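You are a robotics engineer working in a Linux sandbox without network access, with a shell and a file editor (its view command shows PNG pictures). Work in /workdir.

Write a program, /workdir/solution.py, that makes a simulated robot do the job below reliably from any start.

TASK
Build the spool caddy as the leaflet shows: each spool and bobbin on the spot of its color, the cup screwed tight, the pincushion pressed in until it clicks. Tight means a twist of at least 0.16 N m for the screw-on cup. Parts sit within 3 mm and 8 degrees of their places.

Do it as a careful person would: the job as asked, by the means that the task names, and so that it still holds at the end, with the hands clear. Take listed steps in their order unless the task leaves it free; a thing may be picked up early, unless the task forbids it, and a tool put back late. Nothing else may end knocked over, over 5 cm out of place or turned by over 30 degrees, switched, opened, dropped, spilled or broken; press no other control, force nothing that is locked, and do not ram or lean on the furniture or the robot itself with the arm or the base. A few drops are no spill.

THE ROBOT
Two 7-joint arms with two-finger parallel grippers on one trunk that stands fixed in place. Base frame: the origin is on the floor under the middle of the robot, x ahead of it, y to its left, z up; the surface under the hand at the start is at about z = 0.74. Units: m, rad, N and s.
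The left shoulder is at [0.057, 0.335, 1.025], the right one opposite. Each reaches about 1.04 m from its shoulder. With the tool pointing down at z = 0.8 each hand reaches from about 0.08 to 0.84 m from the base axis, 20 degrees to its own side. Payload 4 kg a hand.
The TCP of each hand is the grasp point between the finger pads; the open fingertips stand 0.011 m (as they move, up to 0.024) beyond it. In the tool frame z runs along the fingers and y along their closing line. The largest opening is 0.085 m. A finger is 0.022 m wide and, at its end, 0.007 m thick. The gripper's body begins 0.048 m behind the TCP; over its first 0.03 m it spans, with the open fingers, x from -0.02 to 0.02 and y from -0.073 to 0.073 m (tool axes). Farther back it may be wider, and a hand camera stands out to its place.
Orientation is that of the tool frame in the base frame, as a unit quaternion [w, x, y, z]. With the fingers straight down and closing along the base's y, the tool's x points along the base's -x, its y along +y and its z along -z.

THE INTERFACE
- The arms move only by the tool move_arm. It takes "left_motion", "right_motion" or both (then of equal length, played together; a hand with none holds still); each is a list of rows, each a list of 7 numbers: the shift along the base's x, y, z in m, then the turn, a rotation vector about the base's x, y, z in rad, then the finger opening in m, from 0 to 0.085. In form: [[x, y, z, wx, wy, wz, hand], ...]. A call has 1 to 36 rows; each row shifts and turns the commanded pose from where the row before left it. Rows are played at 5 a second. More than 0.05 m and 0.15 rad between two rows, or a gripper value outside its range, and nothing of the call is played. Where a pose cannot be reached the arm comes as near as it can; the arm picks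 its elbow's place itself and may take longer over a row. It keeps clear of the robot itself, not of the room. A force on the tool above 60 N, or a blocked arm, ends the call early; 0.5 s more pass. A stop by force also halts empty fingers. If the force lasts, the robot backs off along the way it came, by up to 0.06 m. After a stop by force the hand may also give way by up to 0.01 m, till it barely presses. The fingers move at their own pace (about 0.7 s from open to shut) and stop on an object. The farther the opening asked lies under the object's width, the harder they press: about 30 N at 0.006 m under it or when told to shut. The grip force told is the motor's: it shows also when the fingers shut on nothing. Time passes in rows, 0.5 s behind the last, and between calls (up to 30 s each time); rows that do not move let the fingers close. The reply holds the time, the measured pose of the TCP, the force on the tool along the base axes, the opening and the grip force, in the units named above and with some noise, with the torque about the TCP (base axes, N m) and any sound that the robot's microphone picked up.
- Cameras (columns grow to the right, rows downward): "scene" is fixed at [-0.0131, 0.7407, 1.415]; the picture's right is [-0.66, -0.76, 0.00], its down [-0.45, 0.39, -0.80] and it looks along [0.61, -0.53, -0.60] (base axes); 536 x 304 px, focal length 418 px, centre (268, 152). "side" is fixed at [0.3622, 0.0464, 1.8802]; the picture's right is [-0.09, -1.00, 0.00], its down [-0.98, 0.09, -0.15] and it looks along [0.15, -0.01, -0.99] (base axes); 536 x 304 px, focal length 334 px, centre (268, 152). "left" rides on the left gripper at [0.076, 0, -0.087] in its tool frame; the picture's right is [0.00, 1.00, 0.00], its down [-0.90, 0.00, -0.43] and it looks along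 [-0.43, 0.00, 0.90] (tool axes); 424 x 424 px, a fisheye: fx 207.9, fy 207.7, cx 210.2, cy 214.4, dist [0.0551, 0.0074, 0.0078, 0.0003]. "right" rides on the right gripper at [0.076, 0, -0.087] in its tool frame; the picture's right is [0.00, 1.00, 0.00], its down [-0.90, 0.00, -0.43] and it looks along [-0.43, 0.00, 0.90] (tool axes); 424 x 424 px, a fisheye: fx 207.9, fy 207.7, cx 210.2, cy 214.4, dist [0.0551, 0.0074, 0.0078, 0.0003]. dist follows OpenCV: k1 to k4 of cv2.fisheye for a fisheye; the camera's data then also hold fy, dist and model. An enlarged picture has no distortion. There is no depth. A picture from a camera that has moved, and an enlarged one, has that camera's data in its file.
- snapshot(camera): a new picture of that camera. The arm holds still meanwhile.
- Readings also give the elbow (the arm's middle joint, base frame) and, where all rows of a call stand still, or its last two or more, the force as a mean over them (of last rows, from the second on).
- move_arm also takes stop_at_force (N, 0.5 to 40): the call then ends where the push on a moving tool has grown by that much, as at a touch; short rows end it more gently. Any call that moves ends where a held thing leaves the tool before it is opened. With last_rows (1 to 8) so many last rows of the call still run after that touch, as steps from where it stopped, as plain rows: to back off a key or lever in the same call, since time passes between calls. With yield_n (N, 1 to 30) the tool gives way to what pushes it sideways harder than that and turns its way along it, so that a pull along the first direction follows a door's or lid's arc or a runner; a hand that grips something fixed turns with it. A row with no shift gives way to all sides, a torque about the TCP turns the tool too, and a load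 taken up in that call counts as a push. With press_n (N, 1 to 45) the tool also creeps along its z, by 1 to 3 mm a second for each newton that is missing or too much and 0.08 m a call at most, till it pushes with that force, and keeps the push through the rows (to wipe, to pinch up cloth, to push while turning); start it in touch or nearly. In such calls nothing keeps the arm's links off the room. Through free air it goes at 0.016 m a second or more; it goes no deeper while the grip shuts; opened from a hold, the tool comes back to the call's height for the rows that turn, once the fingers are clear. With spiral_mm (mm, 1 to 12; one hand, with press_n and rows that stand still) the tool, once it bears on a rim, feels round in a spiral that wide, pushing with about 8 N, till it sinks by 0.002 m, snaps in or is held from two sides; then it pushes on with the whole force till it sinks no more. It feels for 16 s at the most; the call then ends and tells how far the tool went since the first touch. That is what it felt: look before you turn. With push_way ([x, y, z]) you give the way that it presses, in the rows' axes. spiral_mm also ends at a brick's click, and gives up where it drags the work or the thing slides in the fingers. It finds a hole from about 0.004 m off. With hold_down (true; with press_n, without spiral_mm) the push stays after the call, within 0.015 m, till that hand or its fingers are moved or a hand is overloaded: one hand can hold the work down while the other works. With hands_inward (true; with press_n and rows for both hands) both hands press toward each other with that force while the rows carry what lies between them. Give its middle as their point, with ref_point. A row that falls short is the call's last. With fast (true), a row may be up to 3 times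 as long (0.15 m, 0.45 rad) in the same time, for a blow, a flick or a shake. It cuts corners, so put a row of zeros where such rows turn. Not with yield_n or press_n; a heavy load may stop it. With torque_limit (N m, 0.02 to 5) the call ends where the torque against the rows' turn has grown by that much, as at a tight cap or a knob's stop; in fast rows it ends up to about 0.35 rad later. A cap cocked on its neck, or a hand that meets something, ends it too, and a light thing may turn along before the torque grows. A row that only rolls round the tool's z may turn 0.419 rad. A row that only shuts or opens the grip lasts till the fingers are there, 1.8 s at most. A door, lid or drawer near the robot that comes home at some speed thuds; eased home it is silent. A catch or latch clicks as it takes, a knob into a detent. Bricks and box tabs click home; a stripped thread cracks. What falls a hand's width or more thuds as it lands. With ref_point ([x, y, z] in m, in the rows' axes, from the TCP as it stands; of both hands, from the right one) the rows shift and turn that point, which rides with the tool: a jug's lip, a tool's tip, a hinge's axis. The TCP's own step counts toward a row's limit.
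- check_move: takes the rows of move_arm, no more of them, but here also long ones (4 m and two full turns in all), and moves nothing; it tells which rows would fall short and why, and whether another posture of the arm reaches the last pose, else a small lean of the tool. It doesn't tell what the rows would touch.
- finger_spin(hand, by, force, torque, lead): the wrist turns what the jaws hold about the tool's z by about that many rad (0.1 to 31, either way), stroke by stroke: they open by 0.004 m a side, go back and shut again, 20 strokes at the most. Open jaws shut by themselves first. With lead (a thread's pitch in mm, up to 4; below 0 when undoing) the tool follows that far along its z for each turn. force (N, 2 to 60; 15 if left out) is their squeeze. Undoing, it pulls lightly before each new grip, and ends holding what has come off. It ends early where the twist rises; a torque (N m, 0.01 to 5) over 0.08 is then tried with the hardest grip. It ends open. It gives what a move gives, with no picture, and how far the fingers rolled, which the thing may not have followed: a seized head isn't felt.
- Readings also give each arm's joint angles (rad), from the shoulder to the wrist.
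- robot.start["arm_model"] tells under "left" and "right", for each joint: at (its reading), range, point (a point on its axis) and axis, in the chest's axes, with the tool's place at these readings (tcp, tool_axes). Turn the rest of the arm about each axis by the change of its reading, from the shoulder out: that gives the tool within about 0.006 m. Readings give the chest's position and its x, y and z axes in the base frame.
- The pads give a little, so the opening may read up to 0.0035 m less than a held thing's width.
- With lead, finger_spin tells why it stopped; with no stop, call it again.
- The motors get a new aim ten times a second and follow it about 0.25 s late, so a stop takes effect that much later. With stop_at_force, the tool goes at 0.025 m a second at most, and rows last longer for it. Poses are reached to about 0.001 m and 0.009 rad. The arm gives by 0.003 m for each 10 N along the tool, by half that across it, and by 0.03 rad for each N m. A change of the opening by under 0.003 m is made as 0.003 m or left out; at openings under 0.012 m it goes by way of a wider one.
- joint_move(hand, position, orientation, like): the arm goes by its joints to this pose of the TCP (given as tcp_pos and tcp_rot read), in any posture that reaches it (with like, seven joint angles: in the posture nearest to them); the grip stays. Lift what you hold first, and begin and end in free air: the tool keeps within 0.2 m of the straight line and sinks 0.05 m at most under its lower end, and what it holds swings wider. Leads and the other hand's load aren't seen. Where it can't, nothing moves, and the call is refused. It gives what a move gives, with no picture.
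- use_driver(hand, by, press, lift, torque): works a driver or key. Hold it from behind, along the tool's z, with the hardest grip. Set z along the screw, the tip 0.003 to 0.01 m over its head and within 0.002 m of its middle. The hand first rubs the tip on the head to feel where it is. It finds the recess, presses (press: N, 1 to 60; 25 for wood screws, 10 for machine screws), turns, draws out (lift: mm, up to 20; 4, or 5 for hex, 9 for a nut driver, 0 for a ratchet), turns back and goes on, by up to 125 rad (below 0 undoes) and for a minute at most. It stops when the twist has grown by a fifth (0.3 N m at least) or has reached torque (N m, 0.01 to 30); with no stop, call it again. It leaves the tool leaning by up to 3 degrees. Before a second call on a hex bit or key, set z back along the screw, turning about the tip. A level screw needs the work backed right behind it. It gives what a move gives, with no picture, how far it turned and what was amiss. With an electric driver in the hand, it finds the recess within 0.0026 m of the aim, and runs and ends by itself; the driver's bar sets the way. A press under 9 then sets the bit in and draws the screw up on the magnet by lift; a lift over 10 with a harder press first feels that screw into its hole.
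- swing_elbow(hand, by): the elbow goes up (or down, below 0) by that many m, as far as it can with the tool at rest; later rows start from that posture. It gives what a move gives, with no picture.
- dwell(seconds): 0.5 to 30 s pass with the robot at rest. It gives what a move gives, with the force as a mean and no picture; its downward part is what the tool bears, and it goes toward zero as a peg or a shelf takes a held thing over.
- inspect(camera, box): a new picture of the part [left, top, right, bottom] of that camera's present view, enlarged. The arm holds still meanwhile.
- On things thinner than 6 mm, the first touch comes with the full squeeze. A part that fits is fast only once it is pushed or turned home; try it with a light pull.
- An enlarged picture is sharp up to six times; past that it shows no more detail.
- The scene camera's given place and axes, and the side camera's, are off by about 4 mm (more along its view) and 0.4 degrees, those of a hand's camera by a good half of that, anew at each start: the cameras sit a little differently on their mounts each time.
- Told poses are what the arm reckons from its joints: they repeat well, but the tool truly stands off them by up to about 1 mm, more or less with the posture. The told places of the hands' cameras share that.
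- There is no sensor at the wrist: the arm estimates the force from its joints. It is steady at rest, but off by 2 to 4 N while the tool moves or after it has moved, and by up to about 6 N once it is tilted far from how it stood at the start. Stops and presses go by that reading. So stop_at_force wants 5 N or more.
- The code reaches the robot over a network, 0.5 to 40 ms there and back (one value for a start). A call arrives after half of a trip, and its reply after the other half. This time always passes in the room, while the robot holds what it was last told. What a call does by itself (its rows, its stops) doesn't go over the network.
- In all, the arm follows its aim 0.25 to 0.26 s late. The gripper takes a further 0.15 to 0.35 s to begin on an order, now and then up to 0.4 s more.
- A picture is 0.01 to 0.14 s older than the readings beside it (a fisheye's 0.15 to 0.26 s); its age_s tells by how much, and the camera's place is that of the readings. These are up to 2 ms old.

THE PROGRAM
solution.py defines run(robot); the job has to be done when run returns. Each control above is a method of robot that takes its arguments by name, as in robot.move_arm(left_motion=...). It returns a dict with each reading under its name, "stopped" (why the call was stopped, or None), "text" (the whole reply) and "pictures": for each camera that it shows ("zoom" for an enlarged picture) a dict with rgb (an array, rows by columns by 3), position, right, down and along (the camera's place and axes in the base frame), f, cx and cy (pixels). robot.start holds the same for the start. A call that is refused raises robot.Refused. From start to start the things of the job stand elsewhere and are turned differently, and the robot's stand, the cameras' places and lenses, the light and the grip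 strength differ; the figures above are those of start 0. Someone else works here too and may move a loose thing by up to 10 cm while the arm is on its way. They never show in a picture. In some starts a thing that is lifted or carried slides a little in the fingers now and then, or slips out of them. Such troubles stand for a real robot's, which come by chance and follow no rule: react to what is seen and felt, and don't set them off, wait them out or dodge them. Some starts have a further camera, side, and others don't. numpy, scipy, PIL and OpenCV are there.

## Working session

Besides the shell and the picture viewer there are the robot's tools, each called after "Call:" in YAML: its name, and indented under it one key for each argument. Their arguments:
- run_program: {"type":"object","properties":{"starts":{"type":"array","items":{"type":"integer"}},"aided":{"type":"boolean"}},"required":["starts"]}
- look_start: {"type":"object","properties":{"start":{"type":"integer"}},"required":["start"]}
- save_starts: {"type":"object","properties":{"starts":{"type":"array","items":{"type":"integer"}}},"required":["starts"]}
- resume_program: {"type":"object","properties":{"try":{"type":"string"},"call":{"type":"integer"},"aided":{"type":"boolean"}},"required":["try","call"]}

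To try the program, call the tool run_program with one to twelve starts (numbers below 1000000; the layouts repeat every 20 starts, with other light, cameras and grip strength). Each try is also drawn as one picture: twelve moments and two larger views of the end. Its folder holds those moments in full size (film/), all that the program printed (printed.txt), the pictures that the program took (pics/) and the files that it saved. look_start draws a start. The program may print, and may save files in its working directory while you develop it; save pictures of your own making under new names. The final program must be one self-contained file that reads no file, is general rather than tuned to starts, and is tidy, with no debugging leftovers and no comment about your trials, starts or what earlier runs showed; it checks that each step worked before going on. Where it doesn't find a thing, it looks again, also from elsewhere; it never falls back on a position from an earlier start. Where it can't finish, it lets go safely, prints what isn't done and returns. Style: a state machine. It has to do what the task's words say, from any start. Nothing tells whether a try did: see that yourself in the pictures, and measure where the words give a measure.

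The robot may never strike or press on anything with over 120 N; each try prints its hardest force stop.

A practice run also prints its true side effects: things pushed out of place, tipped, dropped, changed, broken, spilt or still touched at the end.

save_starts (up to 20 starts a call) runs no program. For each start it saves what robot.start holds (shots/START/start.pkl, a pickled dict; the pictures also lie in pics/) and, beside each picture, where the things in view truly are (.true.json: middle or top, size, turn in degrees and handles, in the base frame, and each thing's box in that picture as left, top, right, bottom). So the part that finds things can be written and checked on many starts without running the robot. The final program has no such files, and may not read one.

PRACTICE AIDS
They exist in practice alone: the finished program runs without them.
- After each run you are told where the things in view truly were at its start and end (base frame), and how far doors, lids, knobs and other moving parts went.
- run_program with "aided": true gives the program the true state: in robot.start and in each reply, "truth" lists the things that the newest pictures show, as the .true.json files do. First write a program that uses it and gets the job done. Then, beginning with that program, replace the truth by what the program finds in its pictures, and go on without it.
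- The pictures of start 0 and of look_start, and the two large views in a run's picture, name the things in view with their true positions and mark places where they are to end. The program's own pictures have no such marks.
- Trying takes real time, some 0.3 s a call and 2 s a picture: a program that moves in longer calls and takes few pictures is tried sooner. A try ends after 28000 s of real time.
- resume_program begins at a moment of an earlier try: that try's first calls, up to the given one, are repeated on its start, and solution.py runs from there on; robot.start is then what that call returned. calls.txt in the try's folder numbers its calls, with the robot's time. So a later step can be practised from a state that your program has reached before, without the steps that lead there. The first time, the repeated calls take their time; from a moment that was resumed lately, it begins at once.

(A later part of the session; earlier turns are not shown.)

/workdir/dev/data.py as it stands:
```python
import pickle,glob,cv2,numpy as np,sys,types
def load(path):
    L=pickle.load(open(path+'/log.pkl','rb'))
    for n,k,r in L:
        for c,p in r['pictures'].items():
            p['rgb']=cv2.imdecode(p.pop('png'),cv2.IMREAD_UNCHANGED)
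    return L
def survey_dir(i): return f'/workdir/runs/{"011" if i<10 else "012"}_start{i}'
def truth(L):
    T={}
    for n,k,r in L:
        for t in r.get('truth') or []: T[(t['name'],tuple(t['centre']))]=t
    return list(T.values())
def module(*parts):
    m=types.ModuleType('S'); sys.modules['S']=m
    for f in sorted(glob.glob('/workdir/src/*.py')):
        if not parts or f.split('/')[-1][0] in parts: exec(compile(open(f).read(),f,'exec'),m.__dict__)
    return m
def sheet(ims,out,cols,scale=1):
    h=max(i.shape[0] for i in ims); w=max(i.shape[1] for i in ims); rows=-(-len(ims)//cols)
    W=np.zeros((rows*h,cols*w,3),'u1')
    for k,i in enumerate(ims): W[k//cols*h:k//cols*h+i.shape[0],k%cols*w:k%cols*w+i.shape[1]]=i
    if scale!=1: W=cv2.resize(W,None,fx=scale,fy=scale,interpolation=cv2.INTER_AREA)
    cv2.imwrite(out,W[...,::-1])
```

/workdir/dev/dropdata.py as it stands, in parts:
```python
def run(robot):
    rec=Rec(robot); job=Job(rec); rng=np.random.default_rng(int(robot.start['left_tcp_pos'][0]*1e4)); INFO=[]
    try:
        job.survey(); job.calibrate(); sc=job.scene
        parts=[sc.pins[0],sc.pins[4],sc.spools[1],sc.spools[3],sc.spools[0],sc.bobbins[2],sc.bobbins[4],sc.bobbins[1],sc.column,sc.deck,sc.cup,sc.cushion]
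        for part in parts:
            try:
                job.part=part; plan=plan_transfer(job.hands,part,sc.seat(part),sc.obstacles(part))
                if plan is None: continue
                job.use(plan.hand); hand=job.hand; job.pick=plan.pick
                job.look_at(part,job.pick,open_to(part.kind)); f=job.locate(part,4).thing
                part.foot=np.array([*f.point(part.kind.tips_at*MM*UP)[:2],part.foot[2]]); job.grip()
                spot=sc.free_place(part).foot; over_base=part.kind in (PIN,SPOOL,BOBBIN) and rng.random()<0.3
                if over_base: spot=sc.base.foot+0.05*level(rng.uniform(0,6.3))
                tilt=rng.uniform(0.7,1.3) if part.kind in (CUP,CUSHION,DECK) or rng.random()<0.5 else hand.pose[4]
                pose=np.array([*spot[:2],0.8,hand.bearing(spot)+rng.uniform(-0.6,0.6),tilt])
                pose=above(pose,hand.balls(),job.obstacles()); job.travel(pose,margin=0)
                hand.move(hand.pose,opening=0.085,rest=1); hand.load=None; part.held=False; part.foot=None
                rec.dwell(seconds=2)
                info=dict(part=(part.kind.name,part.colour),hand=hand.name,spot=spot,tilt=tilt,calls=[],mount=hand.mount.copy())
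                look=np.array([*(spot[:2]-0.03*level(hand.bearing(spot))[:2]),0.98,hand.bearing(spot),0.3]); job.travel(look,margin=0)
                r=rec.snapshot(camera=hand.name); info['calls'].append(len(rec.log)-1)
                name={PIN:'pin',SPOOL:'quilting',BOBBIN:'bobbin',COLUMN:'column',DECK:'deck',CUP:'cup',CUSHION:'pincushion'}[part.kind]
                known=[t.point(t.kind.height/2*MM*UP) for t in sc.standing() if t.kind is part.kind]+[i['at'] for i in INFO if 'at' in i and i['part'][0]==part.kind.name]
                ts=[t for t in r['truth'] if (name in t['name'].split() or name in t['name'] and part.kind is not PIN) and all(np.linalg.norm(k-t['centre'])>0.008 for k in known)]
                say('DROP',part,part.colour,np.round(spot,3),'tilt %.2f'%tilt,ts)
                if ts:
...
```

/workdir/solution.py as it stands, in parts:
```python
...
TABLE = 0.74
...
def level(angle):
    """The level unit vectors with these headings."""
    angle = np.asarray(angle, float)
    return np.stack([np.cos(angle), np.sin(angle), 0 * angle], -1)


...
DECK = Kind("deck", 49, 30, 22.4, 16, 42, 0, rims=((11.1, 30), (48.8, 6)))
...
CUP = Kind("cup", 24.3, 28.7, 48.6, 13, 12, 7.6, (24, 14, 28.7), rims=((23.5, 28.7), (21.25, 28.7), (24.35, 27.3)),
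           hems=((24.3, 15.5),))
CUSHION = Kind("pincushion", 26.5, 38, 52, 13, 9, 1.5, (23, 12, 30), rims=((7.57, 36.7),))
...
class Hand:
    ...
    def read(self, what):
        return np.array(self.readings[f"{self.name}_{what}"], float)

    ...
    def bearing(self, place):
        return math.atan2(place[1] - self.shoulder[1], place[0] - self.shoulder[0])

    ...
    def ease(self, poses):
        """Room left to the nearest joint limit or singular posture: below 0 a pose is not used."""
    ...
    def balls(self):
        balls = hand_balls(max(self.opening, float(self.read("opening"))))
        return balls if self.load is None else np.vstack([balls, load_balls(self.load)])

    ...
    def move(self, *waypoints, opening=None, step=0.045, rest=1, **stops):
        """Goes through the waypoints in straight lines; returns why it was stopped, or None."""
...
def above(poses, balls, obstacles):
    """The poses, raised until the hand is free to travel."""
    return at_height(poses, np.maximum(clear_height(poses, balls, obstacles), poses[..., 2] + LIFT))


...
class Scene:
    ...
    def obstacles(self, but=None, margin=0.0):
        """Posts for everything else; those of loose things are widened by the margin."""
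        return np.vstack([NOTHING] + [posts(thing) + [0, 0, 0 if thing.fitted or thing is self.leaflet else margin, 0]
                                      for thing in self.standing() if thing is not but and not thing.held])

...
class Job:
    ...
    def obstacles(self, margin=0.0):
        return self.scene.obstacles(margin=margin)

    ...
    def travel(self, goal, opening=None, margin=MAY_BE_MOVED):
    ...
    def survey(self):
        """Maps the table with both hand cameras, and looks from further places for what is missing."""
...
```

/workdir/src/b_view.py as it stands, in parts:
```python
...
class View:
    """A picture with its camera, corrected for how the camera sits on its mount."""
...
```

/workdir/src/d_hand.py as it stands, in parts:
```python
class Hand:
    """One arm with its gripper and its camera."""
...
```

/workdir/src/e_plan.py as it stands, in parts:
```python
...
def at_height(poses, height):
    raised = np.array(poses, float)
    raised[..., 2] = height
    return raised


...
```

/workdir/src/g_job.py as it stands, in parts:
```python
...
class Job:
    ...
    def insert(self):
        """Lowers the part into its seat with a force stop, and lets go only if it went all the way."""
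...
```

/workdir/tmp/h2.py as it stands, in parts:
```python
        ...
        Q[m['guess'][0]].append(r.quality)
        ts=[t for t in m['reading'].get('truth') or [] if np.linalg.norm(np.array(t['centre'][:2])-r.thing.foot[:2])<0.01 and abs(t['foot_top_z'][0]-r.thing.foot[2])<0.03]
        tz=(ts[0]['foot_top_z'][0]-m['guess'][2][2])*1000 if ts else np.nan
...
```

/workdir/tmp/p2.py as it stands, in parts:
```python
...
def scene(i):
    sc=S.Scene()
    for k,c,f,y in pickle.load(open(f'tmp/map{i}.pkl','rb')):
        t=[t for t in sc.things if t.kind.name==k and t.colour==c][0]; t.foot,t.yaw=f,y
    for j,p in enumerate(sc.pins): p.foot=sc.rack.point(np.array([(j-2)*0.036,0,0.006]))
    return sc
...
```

```bash
cd /workdir && for s in 13 14 15 16; do echo "-- $s"; grep -h "^DROP\|^!!" runs/017_start$s/log.txt | sed -E "s/'name': //; s/'size': \[[^]]*\], //; s/'foot_top_z'/z/; s/'//g" | cut -c1-200; done; for s in 13 14 15; do echo "-- $s"; grep -B3 -A2 "^!!" runs/017_start$s/log.txt | grep move_arm | sed -E 's/F\[[^]]*\] Tz[^ ]*//' | cut -c1-150 | head -8;  tail -20 runs/017_start$s/log.txt | grep move_arm | tail -2| sed -E 's/F\[[^]]*\] Tz[^ ]*//' | cut -c1-150; done
```

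```text
-- 13
!! pin the left arm fell short of its pose
DROP pin purple [0.38 0.12 0.74] tilt 0.00 [{spool pin, centre: [0.358, 0.095, 0.743], yaw: -39.0, tilt: 90, z: [0.739, 0.747]}, {name: spool pin, centre: [0.357, 0.137, 0.743], size: [0.006, 0.006, 0
!! yellow spool the left arm fell short of its pose
DROP blue spool blue [0.38 0.28 0.74] tilt 0.00 [{quilting spool, centre: [0.562, 0.327, 0.756], yaw: 105.0, tilt: 90, z: [0.736, 0.775]}, {name: quilting spool, centre: [0.428, 0.292, 0.756], size: [
DROP red spool red [ 0.38 -0.18  0.74] tilt 1.07 []
DROP green bobbin green [ 0.38 -0.18  0.74] tilt 0.40 [{plastic bobbin, centre: [0.264, -0.112, 0.746], yaw: 82.0, tilt: 0, z: [0.74, 0.752]}]
!! purple bobbin the right arm fell short of its pose
!! yellow bobbin the right arm fell short of its pose
!! column the right arm fell short of its pose
!! deck the right arm fell short of its pose
!! cup the right arm fell short of its pose
DROP pincushion red [ 0.38 -0.18  0.74] tilt 1.15 []
-- 14
!! pin the left arm fell short of its pose
-- 15
DROP pin red [ 0.623 -0.153  0.74 ] tilt 1.21 [{spool pin, centre: [0.482, -0.198, 0.743], yaw: 108.0, tilt: 90, z: [0.739, 0.747]}]
DROP pin purple [ 0.705 -0.096  0.74 ] tilt 0.84 [{spool pin, centre: [0.685, -0.098, 0.765], yaw: -92.0, tilt: 90, z: [0.761, 0.769]}]
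DROP yellow spool yellow [0.38 0.04 0.74] tilt 0.70 [{quilting spool, centre: [0.411, 0.137, 0.756], yaw: 167.0, tilt: 90, z: [0.74, 0.771]}]
!! yellow spool the left arm fell short of its pose
!! red spool the left arm fell short of its pose
DROP purple bobbin purple [ 0.636 -0.079  0.74 ] tilt 0.40 [{plastic bobbin, centre: [0.64, -0.079, 0.768], yaw: 43.0, tilt: 0, z: [0.762, 0.774]}]
DROP yellow bobbin yellow [ 0.651 -0.073  0.74 ] tilt 0.40 [{plastic bobbin, centre: [0.671, 0.018, 0.746], yaw: 110.0, tilt: 0, z: [0.74, 0.752]}]
DROP column walnut [0.38 0.02 0.74] tilt 1.06 [{turned column, centre: [0.372, -0.013, 0.757], yaw: 167.0, tilt: 90, z: [0.734, 0.78]}]
!! deck the right arm fell short of its pose
!! cup the right arm fell short of its pose
!! pincushion the left arm fell short of its pose
-- 16
!! pin the left arm fell short of its pose
DROP pin purple [0.38 0.08 0.74] tilt 0.00 [{spool pin, centre: [0.345, 0.107, 0.743], yaw: 95.0, tilt: 90, z: [0.739, 0.747]}, {name: spool pin, centre: [0.351, 0.069, 0.743], size: [0.006, 0.006, 0.
DROP yellow spool yellow [ 0.38 -0.1   0.74] tilt 1.05 [{quilting spool, centre: [0.354, -0.02, 0.756], yaw: -163.0, tilt: 90, z: [0.735, 0.776]}]
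!! blue spool the fingers did not close on the spool
DROP red spool red [0.46 0.18 0.74] tilt 0.55 [{quilting spool, centre: [0.479, 0.216, 0.756], yaw: 161.0, tilt: 90, z: [0.734, 0.777]}, {name: quilting spool, centre: [0.698, 0.36, 0.762], size: [0.0
DROP green bobbin green [ 0.561 -0.055  0.74 ] tilt 1.15 [{plastic bobbin, centre: [0.662, 0.067, 0.746], yaw: -103.0, tilt: 0, z: [0.74, 0.752]}]
!! purple bobbin the right arm fell short of its pose
!! yellow bobbin the right arm fell short of its pose
!! column the right arm fell short of its pose
!! deck the right arm fell short of its pose
!! cup the right arm fell short of its pose
DROP pincushion red [ 0.38 -0.22  0.74] tilt 0.95 []
-- 13
  #33 move_arm l n=1  t=84.5 p[0.5384, 0.1313, 0.8169]  op0.0059 g31.0 q[0.18, 0.78, -0.36, 1.55, 0.33, 0.87, 0.48]  
  #34 move_arm l n=6  t=86.3 p[0.5388, 0.1313, 0.8872]  op0.0059 g31.0 q[0.16, 0.68, -0.4, 1.47, 0.28, 1.05, 0.52]  
  #35 move_arm l n=19  t=90.9 p[0.3802, 0.1209, 0.8703]  op0.0059 g30.6 q[1.53, 0.4, 0.98, 2.53, 0.61, -0.22, -1.03]  
  #36 move_arm l n=2  t=92.3 p[0.3802, 0.1203, 0.8703]  op0.0851 g0.1 q[1.53, 0.4, 0.97, 2.53, 0.6, -0.22, -1.03]  
  #37 move_arm l n=6  t=94.1 p[0.38, 0.1201, 0.9402]  op0.0851 g0.1 q[1.87, 0.09, 1.19, 2.42, 0.71, 0.2, -1.08]  
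  #59 move_arm l n=1  t=132.3 p[0.7953, 0.3998, 0.7876]  op0.0307 g32.5 q[0.04, 1.11, 0.37, 0.9, -0.41, 0.94, 0.21]  
  #60 move_arm l n=6  t=134.8 p[0.7958, 0.3997, 0.8569]  op0.0307 g32.9 q[0.04, 1.04, 0.38, 0.83, -0.38, 1.08, 0.18]  
  #61 move_arm l n=24  t=139.2 p[0.3801, 0.2795, 0.8695]  op0.0307 g32.8 q[0.36, 0.17, 0.21, 2.53, -0.22, 0.06, 0.17]  
  #150 move_arm r n=3  t=343.2 p[0.4205, -0.4498, 1.0795]  op0.0851 g0.2 q[-1.69, 0.14, -1.42, 1.76, -3.06, -1.12, -2.88]  
  #152 move_arm r n=12  t=344.5 p[0.4391, -0.3816, 1.0805]  op0.0851 g0.0 q[-1.52, 0.1, -1.43, 1.77, -3.06, -1.1, -3.07]  
-- 14
  #33 move_arm l n=1  t=84.4 p[0.605, 0.1384, 0.8166]  op0.0059 g32.8 q[0.1, 0.91, -0.46, 1.3, 0.42, 1.03, 0.61]  
  #34 move_arm l n=6  t=86.2 p[0.6043, 0.1382, 0.887]  op0.0059 g32.8 q[0.08, 0.83, -0.51, 1.22, 0.4, 1.19, 0.63]  
  #35 move_arm l n=19  t=90.3 p[0.6547, -0.0555, 0.9151]  op0.0059 g33.2 q[0.56, 1.27, -0.29, 0.07, 0.29, 1.8, -0.14]  
  #36 move_arm l n=2  t=91.2 p[0.6548, -0.0554, 0.9149]  op0.0808 g0.0 q[0.56, 1.27, -0.29, 0.07, 0.29, 1.8, -0.14]  
  #37 move_arm l n=7  t=92.5 p[0.6538, -0.0543, 0.9243]  op0.0851 g0.0 q[0.57, 1.28, -0.29, 0.02, 0.29, 1.83, -0.14]  
-- 15
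  #79 move_arm l n=13  t=186.8 p[0.3668, 0.1074, 0.8459]  op0.0851 g0.0 q[1.48, 1.76, 2.31, 2.12, 1.8, -2.05, -3.06]  
  #80 move_arm l n=2  t=187.7 p[0.3668, 0.1075, 0.846]  op0.0851 g0.1 q[1.48, 1.76, 2.31, 2.12, 1.8, -2.05, -3.06]  
  #81 move_arm l n=6  t=189.4 p[0.3663, 0.1078, 0.9167]  op0.0851 g0.1 q[1.51, 1.54, 2.33, 2.02, 1.96, -1.97, -3.05]  
  #82 move_arm l n=36  t=197.7 p[0.4006, 0.3244, 1.0201]  op0.0851 g0.1 q[1.02, 0.19, 1.21, 1.85, 2.94, -1.23, 0.88]  
  #83 move_arm l n=24  t=202.0 p[0.4171, 0.4268, 1.0692]  op0.0851 g0.0 q[0.21, 0.16, 0.56, 1.63, 3.06, -1.38, 3.06]  
  #84 move_arm l n=2  t=202.9 p[0.4171, 0.4266, 1.0693]  op0.0851 g0.1 q[0.21, 0.16, 0.57, 1.64, 3.05, -1.38, 3.06]  
  #85 move_arm l n=6  t=204.6 p[0.4171, 0.4262, 1.1399]  op0.0851 g0.0 q[0.2, 0.14, 0.56, 1.43, 3.07, -1.6, 3.05]  
  #144 move_arm r n=1  t=320.9 p[0.8229, -0.3685, 0.7825]  op0.0217 g29.6 q[-0.27, 1.17, -0.34, 0.85, 0.06, 0.84, 0.7]  
  #171 move_arm l n=12  t=382.1 p[0.5198, 0.0999, 1.0802]  op0.0851 g0.0 q[1.4, 0.77, 1.72, 1.46, 2.31, -1.46, -2.95]  
  #173 move_arm l n=11  t=384.8 p[0.7196, 0.3805, 1.0797]  op0.0851 g0.1 q[0.36, 0.86, 1.33, 0.89, 2.12, -1.59, -2.63]  
```

```bash
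cd /workdir && python3 - <<'EOF'
import re
s=open('dev/dropdata.py').read()
a=s.index("                spot=sc.free_place"); b=s.index("                hand.move(hand.pose,opening=0.085,rest=1)")
s=s[:a]+'''                for _ in range(3000):
                    spot=np.array([rng.uniform(0.45,0.85),rng.uniform(-0.45,0.45),TABLE]); ob=job.obstacles()
                    if over(part): spot=sc.base.foot+0.05*level(rng.uniform(0,6.3))
                    elif (np.linalg.norm(ob[:,:2]-spot[:2],axis=1)-ob[:,2]).min()<0.07: continue
                    tilt=hand.pose[4]+(rng.uniform(0.7,1.5) if part.kind in (CUP,CUSHION,DECK) else rng.uniform(0,0.8))
                    pose=np.array([*spot[:2],0.8,hand.bearing(spot)+rng.uniform(-0.6,0.6),tilt]); pose=above(pose,hand.balls(),ob)
                    look=np.array([*(spot[:2]-0.03*level(hand.bearing(spot))[:2]),0.98,hand.bearing(spot),0.3])
                    if hand.ease(pose)>0.1 and hand.ease(look)>0.1 and tilt<1.4: break
                job.travel(pose,margin=0)
'''+s[b:]
s=s.replace("    try:\n        job.survey()","    over=lambda p:p in (job.scene.pins[4],job.scene.spools[0],job.scene.bobbins[1])\n    try:\n        job.survey()")
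s=s.replace("rec.dwell(seconds=2)","rec.dwell(seconds=5)")
open('dev/dropdata.py','w').write(s)
EOF
export LC_ALL=C; cat src/*.py dev/rec.py dev/dropdata.py > solution.py; python3 -m py_compile solution.py; rm -rf __pycache__
```

```text
(no output)
```

Call:
run_program:
  starts: [17,18,19,14]
  aided: true

```text
start 17: the program ran to its end; ended at 451 s after 217 calls; force stops 0; side effects: none; picture: runs/018_start17/film.png
truly, at the start (base frame, m): caddy base middle [0.441, -0.019, 0.815], turned 30.0 degrees; spool pin middle [0.555, 0.309, 0.778], turned -91.0 degrees; quilting spool middle [0.855, 0.319, 0.762], turned 36.0 degrees; plastic bobbin middle [0.511, -0.241, 0.746], turned 80.0 degrees; spool pin middle [0.554, 0.273, 0.778], turned -91.0 degrees; quilting spool middle [0.723, 0.203, 0.762], turned -43.0 degrees; plastic bobbin middle [0.485, -0.296, 0.746], turned -165.0 degrees; spool pin middle [0.553, 0.237, 0.778], turned -91.0 degrees; quilting spool middle [0.629, 0.175, 0.762], turned -89.0 degrees; plastic bobbin middle [0.538, -0.281, 0.746], turned 7.0 degrees; spool pin middle [0.552, 0.201, 0.778], turned -91.0 degrees; quilting spool middle [0.462, 0.164, 0.762], turned -31.0 degrees; plastic bobbin middle [0.49, -0.501, 0.746], turned 0.0 degrees; spool pin middle [0.551, 0.165, 0.778], turned -91.0 degrees; quilting spool middle [0.41, 0.296, 0.762], turned -15.0 degrees; plastic bobbin middle [0.683, -0.289, 0.746], turned 35.0 degrees
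truly, at the end (base frame, m): caddy base middle [0.441, -0.019, 0.815], turned 30.0 degrees; spool pin middle [0.374, 0.105, 0.743], turned -146.0 degrees; quilting spool middle [0.436, -0.073, 0.784], turned 11.0 degrees; plastic bobbin middle [0.511, -0.241, 0.746], turned 80.0 degrees; spool pin middle [0.554, 0.273, 0.778], turned -91.0 degrees; quilting spool middle [0.56, -0.162, 0.755], turned -91.0 degrees; plastic bobbin middle [0.413, -0.059, 0.772], turned 151.0 degrees; spool pin middle [0.553, 0.237, 0.778], turned -91.0 degrees; quilting spool middle [0.629, 0.175, 0.762], turned -89.0 degrees; plastic bobbin middle [0.661, -0.123, 0.75], turned 139.0 degrees; spool pin middle [0.552, 0.201, 0.778], turned -91.0 degrees; quilting spool middle [0.562, -0.203, 0.756], turned 122.0 degrees; plastic bobbin middle [0.49, -0.501, 0.746], turned 0.0 degrees; spool pin middle [0.545, 0.155, 0.765], turned -34.0 degrees; quilting spool middle [0.41, 0.296, 0.762], turned -15.0 degrees; plastic bobbin middle [0.82, -0.488, 0.75], turned -97.0 degrees

start 18: the program crashed; ended at 433 s after 181 calls; force stops 0; side effects: none; picture: runs/018_start18/film.png
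truly, at the start (base frame, m): caddy base middle [0.467, -0.232, 0.815], turned -178.0 degrees; spool pin middle [0.57, 0.079, 0.778], turned -83.0 degrees; quilting spool middle [0.711, -0.011, 0.762], turned -97.0 degrees; plastic bobbin middle [0.777, -0.523, 0.746], turned -50.0 degrees; spool pin middle [0.575, 0.043, 0.778], turned -83.0 degrees; quilting spool middle [0.422, 0.076, 0.762], turned 115.0 degrees; plastic bobbin middle [0.564, -0.566, 0.746], turned 9.0 degrees; spool pin middle [0.579, 0.008, 0.778], turned -83.0 degrees; quilting spool middle [0.773, 0.26, 0.762], turned -157.0 degrees; plastic bobbin middle [0.565, -0.402, 0.746], turned -54.0 degrees; spool pin middle [0.583, -0.028, 0.778], turned -83.0 degrees; quilting spool middle [0.702, -0.14, 0.762], turned -100.0 degrees; plastic bobbin middle [0.445, -0.388, 0.746], turned 26.0 degrees; spool pin middle [0.587, -0.064, 0.778], turned -83.0 degrees; quilting spool middle [0.487, -0.018, 0.762], turned -108.0 degrees; plastic bobbin middle [0.67, -0.674, 0.746], turned 165.0 degrees
truly, at the end (base frame, m): 
Traceback (most recent call last):
  File "solution.py", line 1533, in run
    look=np.array([*(spot[:2]-0.03*level(hand.bearing(spot))[:2]),0.98,hand.bearing(spot),0.3]); job.travel(look,margin=0)
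                                                                                                 ~~~~~~~~~~^^^^^^^^^^^^^^^
  File "solution.py", line 1119, in travel
    hand.go(*first, *rows, *last, goal, rest=2)
    ~~~~~~~^^^^^^^^^^^^^^^^^^^^^^^^^^^^^^^^^^^^
  File "solution.py", line 735, in go
    raise Trouble(f"the {self.name} arm fell short of its pose")
<run_path>.Trouble: the left arm fell short of its pose

During handling of the above exception, another exception occurred:

Traceback (most recent call last):
  File "solution.py", line 1548, in run
    say('!!',part,e); job.hand.load=None; part.held=False; job.hand.move(job.hand.pose,opening=0.085); job.rise()
                                                                                                       ~~~~~~~~^^
  File "solution.py", line 1108, in rise
    hand.go(*[at_height(top, hand.pose[2] + gain * MM) for gain in (4, 10, 20, 35)], hand.within_reach(top))
    ~~~~~~~^^^^^^^^^^^^^^^^^^^^^^^^^^^^^^^^^^^^^^^^^^^^^^^^^^^^^^^^^^^^^^^^^^^^^^^^^^^^^^^^^^^^^^^^^^^^^^^^^
  File "solution.py", line 735, in go
    raise Trouble(f"the {self.name} arm fell short of its pose")
<run_path>.Trouble: the left arm fell short of its pose

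start 19: the program ran to its end; ended at 488 s after 214 calls; force stops 0; side effects: none; picture: runs/018_start19/film.png
truly, at the start (base frame, m): caddy base middle [0.604, -0.014, 0.815], turned -70.0 degrees; spool pin middle [0.609, 0.283, 0.778], turned -94.0 degrees; quilting spool middle [0.766, 0.418, 0.762], turned -116.0 degrees; plastic bobbin middle [0.608, -0.498, 0.746], turned -28.0 degrees; spool pin middle [0.606, 0.247, 0.778], turned -94.0 degrees; quilting spool middle [0.708, 0.344, 0.762], turned 28.0 degrees; plastic bobbin middle [0.533, -0.217, 0.746], turned -67.0 degrees; spool pin middle [0.604, 0.211, 0.778], turned -94.0 degrees; quilting spool middle [0.676, 0.252, 0.762], turned 28.0 degrees; plastic bobbin middle [0.509, -0.431, 0.746], turned 77.0 degrees; spool pin middle [0.601, 0.175, 0.778], turned -94.0 degrees; quilting spool middle [0.757, 0.278, 0.762], turned -110.0 degrees; plastic bobbin middle [0.617, -0.361, 0.746], turned -71.0 degrees; spool pin middle [0.599, 0.139, 0.778], turned -94.0 degrees; quilting spool middle [0.493, 0.17, 0.762], turned 11.0 degrees; plastic bobbin middle [0.529, -0.286, 0.746], turned -2.0 degrees
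truly, at the end (base frame, m): caddy base middle [0.604, -0.014, 0.815], turned -70.0 degrees; spool pin middle [0.628, 0.012, 0.765], turned 75.0 degrees; quilting spool middle [0.71, 0.385, 0.762], turned -115.0 degrees; plastic bobbin middle [0.608, -0.498, 0.746], turned -28.0 degrees; spool pin middle [0.606, 0.247, 0.778], turned -94.0 degrees; quilting spool middle [0.777, -0.051, 0.756], turned 97.0 degrees; plastic bobbin middle [0.717, -0.013, 0.746], turned 127.0 degrees; spool pin middle [0.604, 0.211, 0.778], turned -94.0 degrees; quilting spool middle [0.676, 0.252, 0.762], turned 28.0 degrees; plastic bobbin middle [0.568, -0.421, 0.746], turned -52.0 degrees; spool pin middle [0.601, 0.175, 0.778], turned -94.0 degrees; quilting spool middle [0.319, 0.241, 0.756], turned -69.0 degrees; plastic bobbin middle [0.617, -0.361, 0.746], turned -71.0 degrees; spool pin middle [0.486, 0.034, 0.743], turned 39.0 degrees; quilting spool middle [0.493, 0.17, 0.762], turned 11.0 degrees; plastic bobbin middle [0.741, -0.484, 0.746], turned 43.0 degrees

start 14: the program ran to its end; ended at 466 s after 208 calls; force stops 0; side effects: none; picture: runs/018_start14/film.png
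truly, at the start (base frame, m): caddy base middle [0.655, -0.03, 0.815], turned -90.0 degrees; spool pin middle [0.605, 0.282, 0.778], turned -90.0 degrees; quilting spool middle [0.741, 0.346, 0.762], turned -83.0 degrees; plastic bobbin middle [0.511, -0.027, 0.746], turned -111.0 degrees; spool pin middle [0.605, 0.246, 0.778], turned -90.0 degrees; quilting spool middle [0.635, 0.512, 0.762], turned 117.0 degrees; plastic bobbin middle [0.711, 0.091, 0.746], turned -123.0 degrees; spool pin middle [0.605, 0.21, 0.778], turned -90.0 degrees; quilting spool middle [0.725, 0.229, 0.762], turned -152.0 degrees; plastic bobbin middle [0.637, -0.446, 0.746], turned -158.0 degrees; spool pin middle [0.605, 0.174, 0.778], turned -90.0 degrees; quilting spool middle [0.734, 0.139, 0.762], turned -88.0 degrees; plastic bobbin middle [0.817, -0.257, 0.746], turned 39.0 degrees; spool pin middle [0.605, 0.138, 0.778], turned -90.0 degrees; quilting spool middle [0.482, 0.143, 0.762], turned 116.0 degrees; plastic bobbin middle [0.721, -0.343, 0.746], turned 144.0 degrees
truly, at the end (base frame, m): caddy base middle [0.655, -0.03, 0.815], turned -90.0 degrees; spool pin middle [0.698, -0.051, 0.765], turned 13.0 degrees; quilting spool middle [0.61, -0.148, 0.762], turned 144.0 degrees; plastic bobbin middle [0.511, -0.027, 0.746], turned -111.0 degrees; quilting spool middle [0.678, 0.4, 0.756], turned -107.0 degrees; plastic bobbin middle [0.709, -0.03, 0.768], turned -165.0 degrees; quilting spool middle [0.725, 0.229, 0.762], turned -152.0 degrees; plastic bobbin middle [0.556, -0.396, 0.746], turned -27.0 degrees; quilting spool middle [0.593, -0.27, 0.756], turned 116.0 degrees; plastic bobbin middle [0.817, -0.257, 0.746], turned 39.0 degrees; quilting spool middle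 [0.482, 0.143, 0.762], turned 116.0 degrees; plastic bobbin middle [0.813, -0.383, 0.746], turned -161.0 degrees; turned column middle [0.496, 0.336, 0.757], turned 154.0 degrees; bobbin deck middle [0.802, 0.349, 0.755], turned -88.0 degrees; screw-on cup middle [0.505, -0.298, 0.754], turned -41.0 degrees; caddy pincushion middle [0.503, -0.21, 0.759], turned -8.0 degrees
```

```bash
cd /workdir && cat > dev/dd.py <<'EOF'
import sys,pickle,os; sys.path.insert(0,'/workdir/dev')
from data import *
S=module(); np.set_printoptions(precision=3,suppress=True,linewidth=200)
RUNS=['017_start13','017_start15','017_start16','018_start14','018_start17','018_start18','018_start19']
KINDS={k.name:k for k in vars(S).values() if isinstance(k,S.Kind)}
_c={}
def get(run):
    if run not in _c: _c[run]=(pickle.load(open(f'/workdir/runs/{run}/log.pkl','rb')),pickle.load(open(f'/workdir/runs/{run}/drops.pkl','rb')))
    return _c[run]
def view(run,call,mount):
    p=dict(next(iter(get(run)[0][call][2]['pictures'].values()))); p['rgb']=cv2.imdecode(p['png'],cv2.IMREAD_UNCHANGED); return S.View(p,mount)
def drops():
    for run in RUNS:
        for d in get(run)[1]['drops']:
            if 'at' in d: yield run,d
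EOF
python3 - <<'EOF'
import sys; sys.path.insert(0,'/workdir/dev')
from dd import *
ims=[]
for run,d in sorted(drops(),key=lambda x:x[1]['part'][0]):
    t=d['truth']; print(run[4:],d['part'][0],'rel.tilt %.1f'%d['tilt'],'dist %.2f'%np.linalg.norm((d['at']-d['spot'])[:2]),t['tilt'],t['centre'][2],t['foot_top_z'],len(d['calls']),t['size'] if d['part'][0] in('cup','deck','pincushion') else '')
    if d['part'][0] in('cup','deck','pincushion','column') and t['tilt']>5:
        for c in d['calls'][2::2]: ims.append(cv2.resize(view(run,c,d['mount']).rgb,(330,330)))
sheet(ims,'tmp/a.png',6)
EOF
grep -B4 "^!!" runs/018_start18/log.txt | grep move_arm | sed -E 's/F\[[^]]*\] Tz[^ ]*//' | cut -c1-150 | tail -4
```

```text
start13 bobbin rel.tilt 0.4 dist 0.13 0 0.746 [0.74, 0.752] 3 
start15 bobbin rel.tilt 0.4 dist 0.00 0 0.768 [0.762, 0.774] 5 
start15 bobbin rel.tilt 0.4 dist 0.09 0 0.746 [0.74, 0.752] 5 
start16 bobbin rel.tilt 1.2 dist 0.16 0 0.746 [0.74, 0.752] 5 
start14 bobbin rel.tilt 0.3 dist 0.06 180 0.746 [0.74, 0.752] 5 
start14 bobbin rel.tilt 0.3 dist 0.06 0 0.746 [0.74, 0.752] 3 
start14 bobbin rel.tilt 0.5 dist 0.00 0 0.768 [0.762, 0.774] 5 
start17 bobbin rel.tilt 0.3 dist 0.06 90 0.75 [0.738, 0.763] 5 
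start17 bobbin rel.tilt 0.2 dist 0.00 90 0.772 [0.76, 0.784] 5 
start18 bobbin rel.tilt 0.2 dist 0.04 180 0.746 [0.74, 0.752] 5 
start18 bobbin rel.tilt 0.4 dist 0.06 0 0.746 [0.74, 0.752] 1 
start19 bobbin rel.tilt 0.3 dist 0.02 0 0.746 [0.74, 0.752] 5 
start19 bobbin rel.tilt 0.1 dist 0.04 0 0.746 [0.74, 0.752] 5 
start19 bobbin rel.tilt 0.2 dist 0.07 0 0.746 [0.74, 0.752] 5 
start15 column rel.tilt 1.1 dist 0.03 90 0.757 [0.734, 0.78] 5 
start13 pin rel.tilt 0.0 dist 0.03 90 0.743 [0.739, 0.747] 5 
start15 pin rel.tilt 1.2 dist 0.15 90 0.743 [0.739, 0.747] 5 
start15 pin rel.tilt 0.8 dist 0.02 90 0.765 [0.761, 0.769] 5 
start16 pin rel.tilt 0.0 dist 0.03 90 0.743 [0.739, 0.747] 5 
start14 pin rel.tilt 0.5 dist 0.03 90 0.765 [0.761, 0.769] 3 
start17 pin rel.tilt 0.4 dist 0.09 90 0.743 [0.739, 0.747] 5 
start18 pin rel.tilt 0.3 dist 0.06 90 0.743 [0.739, 0.747] 5 
start18 pin rel.tilt 0.2 dist 0.04 90 0.765 [0.761, 0.769] 5 
start19 pin rel.tilt 0.0 dist 0.04 90 0.743 [0.739, 0.747] 5 
start19 pin rel.tilt 0.4 dist 0.03 90 0.765 [0.761, 0.769] 5 
start13 spool rel.tilt 0.0 dist 0.05 90 0.756 [0.737, 0.774] 5 
start16 spool rel.tilt 1.1 dist 0.08 90 0.756 [0.735, 0.776] 5 
start16 spool rel.tilt 0.6 dist 0.04 90 0.756 [0.734, 0.777] 5 
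start14 spool rel.tilt 0.3 dist 0.06 90 0.756 [0.736, 0.775] 5 
start14 spool rel.tilt 0.7 dist 0.13 90 0.756 [0.735, 0.776] 1 
start14 spool rel.tilt 0.3 dist 0.11 180 0.762 [0.74, 0.784] 5 
start17 spool rel.tilt 0.4 dist 0.06 90 0.756 [0.734, 0.777] 5 
start17 spool rel.tilt 0.5 dist 0.01 0 0.784 [0.762, 0.806] 5 
start18 spool rel.tilt 0.9 dist 0.02 90 0.756 [0.735, 0.776] 3 
start18 spool rel.tilt 0.5 dist 0.07 90 0.778 [0.758, 0.798] 3 
start19 spool rel.tilt 0.5 dist 0.15 90 0.756 [0.738, 0.773] 1 
  #176 move_arm l n=30  t=416.6 p[0.6899, -0.183, 0.8696]  op0.052 g32.7 q[-0.13, 1.81, -1.48, 1.26, -0.59, 0.13, 2.37]  
  #177 move_arm l n=2  t=418.2 p[0.6892, -0.1833, 0.8698]  op0.0853 g0.2 q[-0.13, 1.81, -1.48, 1.26, -0.59, 0.13, 2.37]  
  #179 move_arm l n=30  t=430.8 p[0.6845, -0.1454, 0.9793]  op0.0853 g0.0 q[0.66, 1.2, 0.29, 0.04, -0.29, 1.59, 0.0]  
```

View /workdir/tmp/a.png

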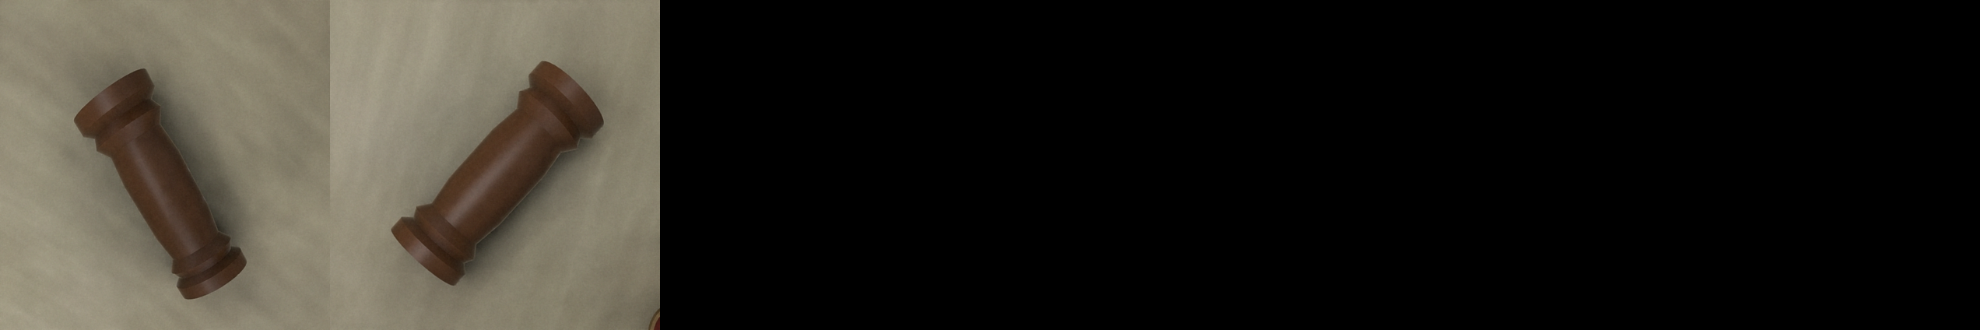

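```bash
cd /workdir && python3 - <<'EOF'
import sys; sys.path.insert(0,'/workdir/dev')
from dd import *
ims=[]
for run in RUNS:
  for d in get(run)[1]['drops']:
    if 'part' in d and d['part'][0] in('cup','deck','pincushion'):
        im=view(run,d['calls'][0],d['mount']).rgb[20:320,42:382].copy(); cv2.putText(im,f"{run[4:]} {d['part'][0]} {d['tilt']:.1f}",(3,14),0,0.5,(255,255,0),1); ims.append(im)
sheet(ims,'tmp/a.png',5)
EOF
```

```text
(no output)
```

View /workdir/tmp/a.png

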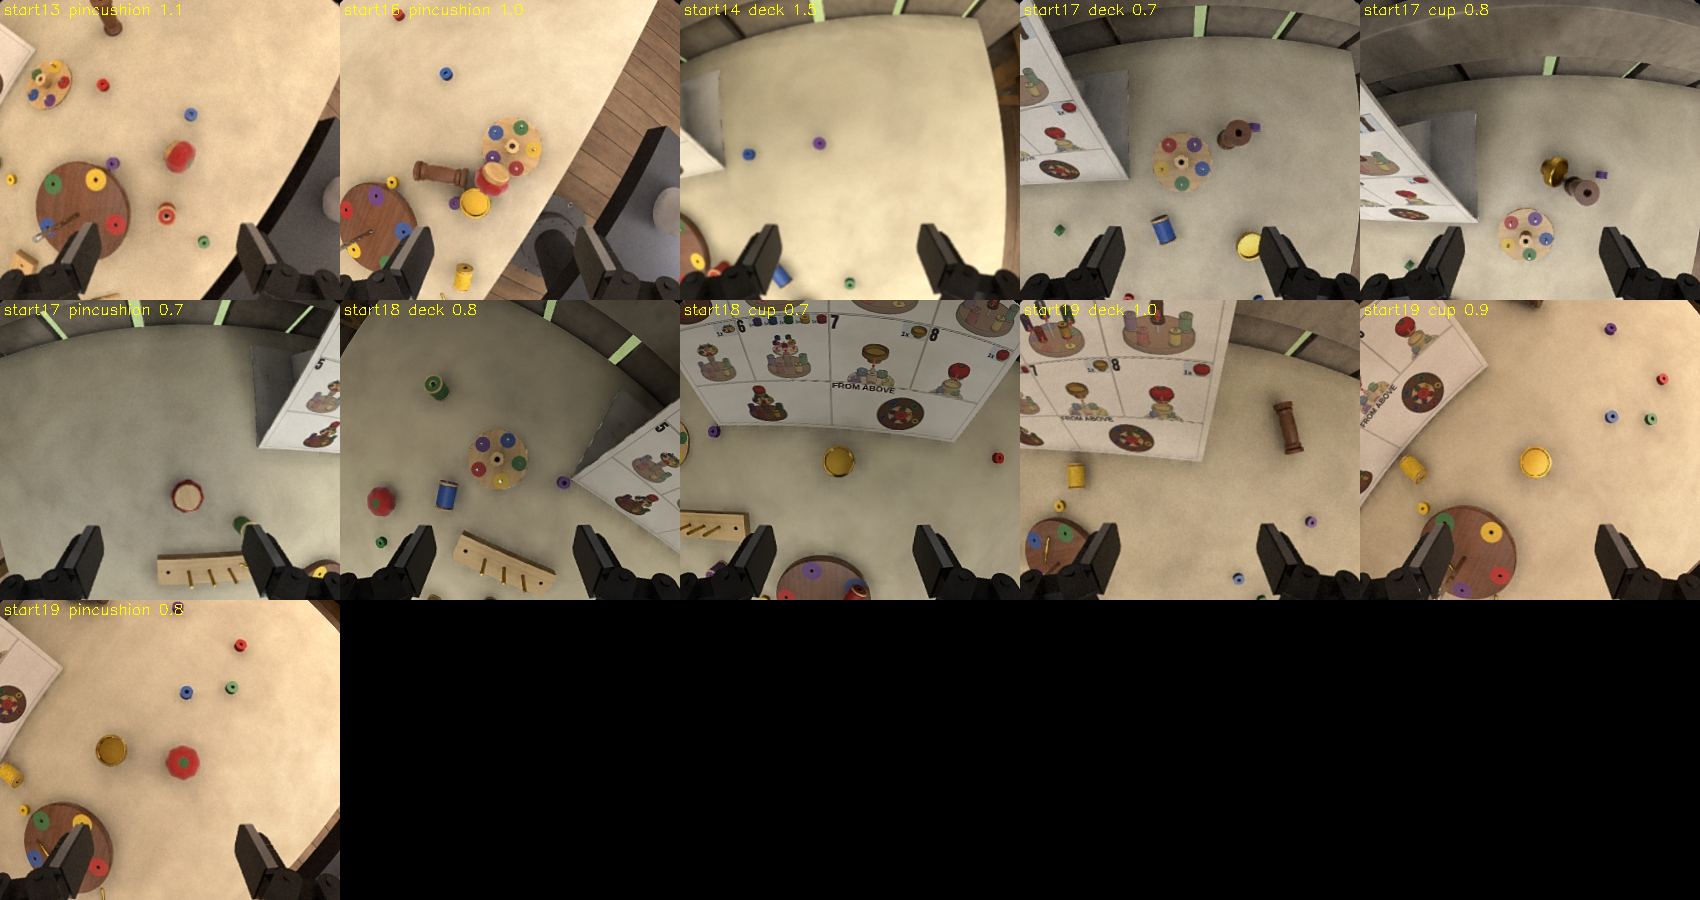

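```bash
cd /workdir && python3 - <<'EOF'
import sys; sys.path.insert(0,'/workdir/dev')
from dd import *
ims=[]
for run,d in sorted(drops(),key=lambda x:x[1]['part'][0]):
    t=d['truth']
    if t['tilt']>5 and len(d['calls'])>2 and d['part'][0]!='column':
        im=cv2.resize(view(run,d['calls'][2],d['mount']).rgb,(260,260)); cv2.putText(im,f"{run[4:]} {t['tilt']}",(3,14),0,0.5,(255,255,0),1); ims.append(im)
sheet(ims,'tmp/a.png',7)
EOF
```

```text
(no output)
```

View /workdir/tmp/a.png

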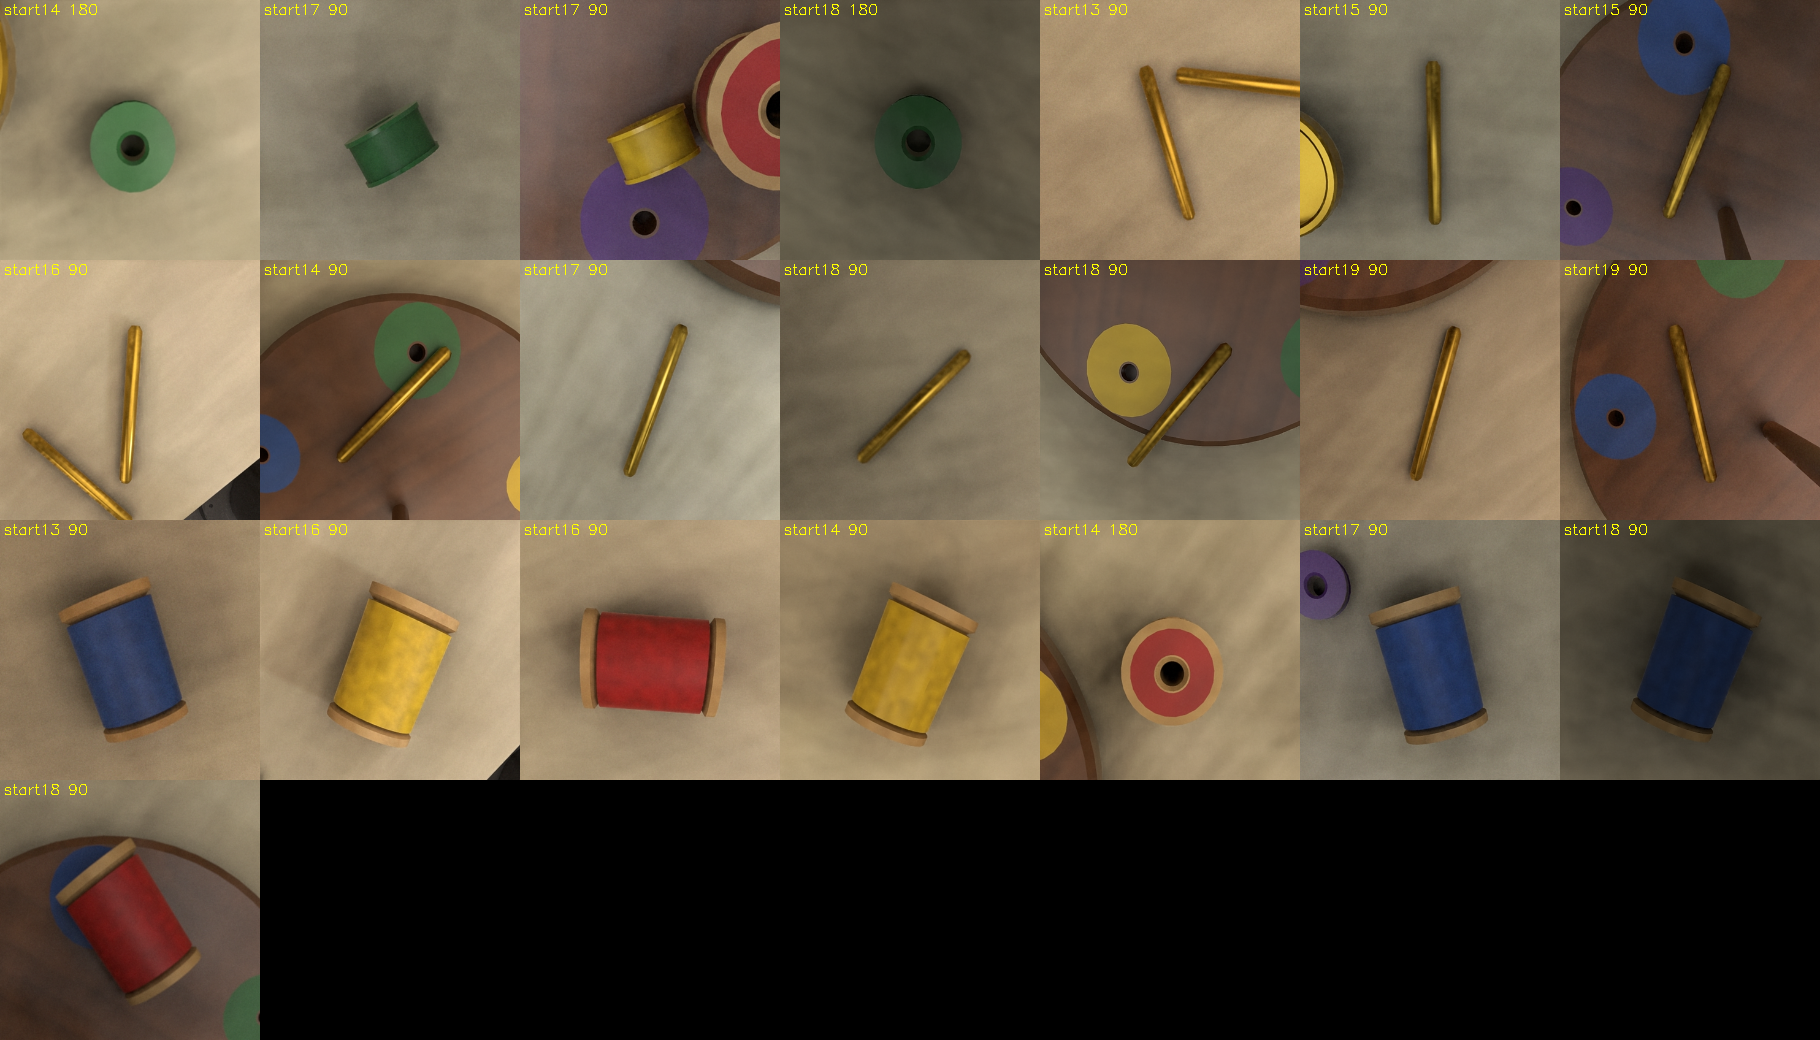

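```bash
cd /workdir && python3 - <<'EOF'
import sys; sys.path.insert(0,'/workdir/dev')
from dd import *
L=load('runs/018_start19'); st=L[0][2]
class R: start=st
h=S.Hand(R,'left',dict(st))
for tilt in (1.35,1.1,0.9,-0.2,-0.45,-0.7):
    print('tilt',tilt)
    for x in (0.35,0.5,0.65,0.8,0.92):
        row=''
        for y in (0.5,0.25,0.0,-0.2):
            hd=h.bearing([x,y])+S.HEADINGS
            p=np.column_stack([np.full(35,x),np.full(35,y),np.full(35,0.775),hd,np.full(35,tilt)])
            ok=(h.ease(p)>0)&(h.ease(S.at_height(p,0.86))>0)
            row+=''.join('#' if o else '.' for o in ok)+' | '
        print(x,row)
EOF
```

```text
tilt 1.35
0.35 ................................... | ................................... | ................................... | .......##.................#........ | 
0.5 ................................... | ................................... | ......##...................##...... | ........##...............#......... | 
0.65 .......###...............###....... | ......###.................###...... | ........##...............##........ | ................................... | 
0.8 ................................... | .........#...............#......... | ................................... | ................................... | 
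0.92 ................................... | ................................... | ................................... | ................................... | 
tilt 1.1
0.35 ................................... | ................................... | ................................... | ......####...............##........ | 
0.5 ................................... | ................................... | .....####.................####..... | ........###.............##......... | 
0.65 ......#####.............#####...... | ......####...............####...... | ........###.............###........ | ..........##...........##.......... | 
0.8 .........##.............##......... | .........##.............##......... | ...........#...........#........... | .............#.......#............. | 
0.92 ............#.........#............ | ............#.........#............ | ................................... | ................................... | 
tilt 0.9
0.35 ................................... | ................................... | ................................... | .....######.............###........ | 
0.5 ................................... | ................................... | ....######...............######.... | .......#####...........###......... | 
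0.65 .....######.............######..... | .....######.............######..... | .......#####...........#####....... | ..........###.........###.......... | 
0.8 .........####.........####......... | .........###...........###......... | ...........###.......###........... | ..............##...##.............. | 
0.92 .............##.....##............. | ............###.....###............ | ..............##...##.............. | ................................... | 
tilt -0.2
0.35 .....#########################..... | .......#####################....... | .#################################. | ################################### | 
0.5 ################################### | .#################################. | ################################### | ########...................######## | 
0.65 ################################### | ################################### | ##########...............########## | ................................... | 
0.8 ................................... | ##...............................## | ................................... | ................................... | 
0.92 ................................... | ................................... | ................................... | ................................... | 
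tilt -0.45
0.35 ...#############################... | ....###########################.... | ..###############################.. | #########.............############# | 
0.5 .#################################. | ..###############################.. | .#################################. | #######.....................####### | 
0.65 ############...........############ | #############.........############# | ########...................######## | ##...............................## | 
0.8 ####...........................#### | #####.........................##### | #.................................# | ................................... | 
0.92 ................................... | ................................... | ................................... | ................................... | 
tilt -0.7
0.35 ....###########################.... | ....###########################.... | ...#############################... | ..#####..................########.. | 
0.5 ...##############.##############... | ...#############################... | ..##########...........##########.. | ######......................####### | 
0.65 ..########...............########.. | ..########...............########.. | .######.....................######. | ####...........................#### | 
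0.8 #####.........................##### | #####.........................##### | ###.............................### | ................................... | 
0.92 ................................... | #.................................# | ................................... | ................................... | 
```

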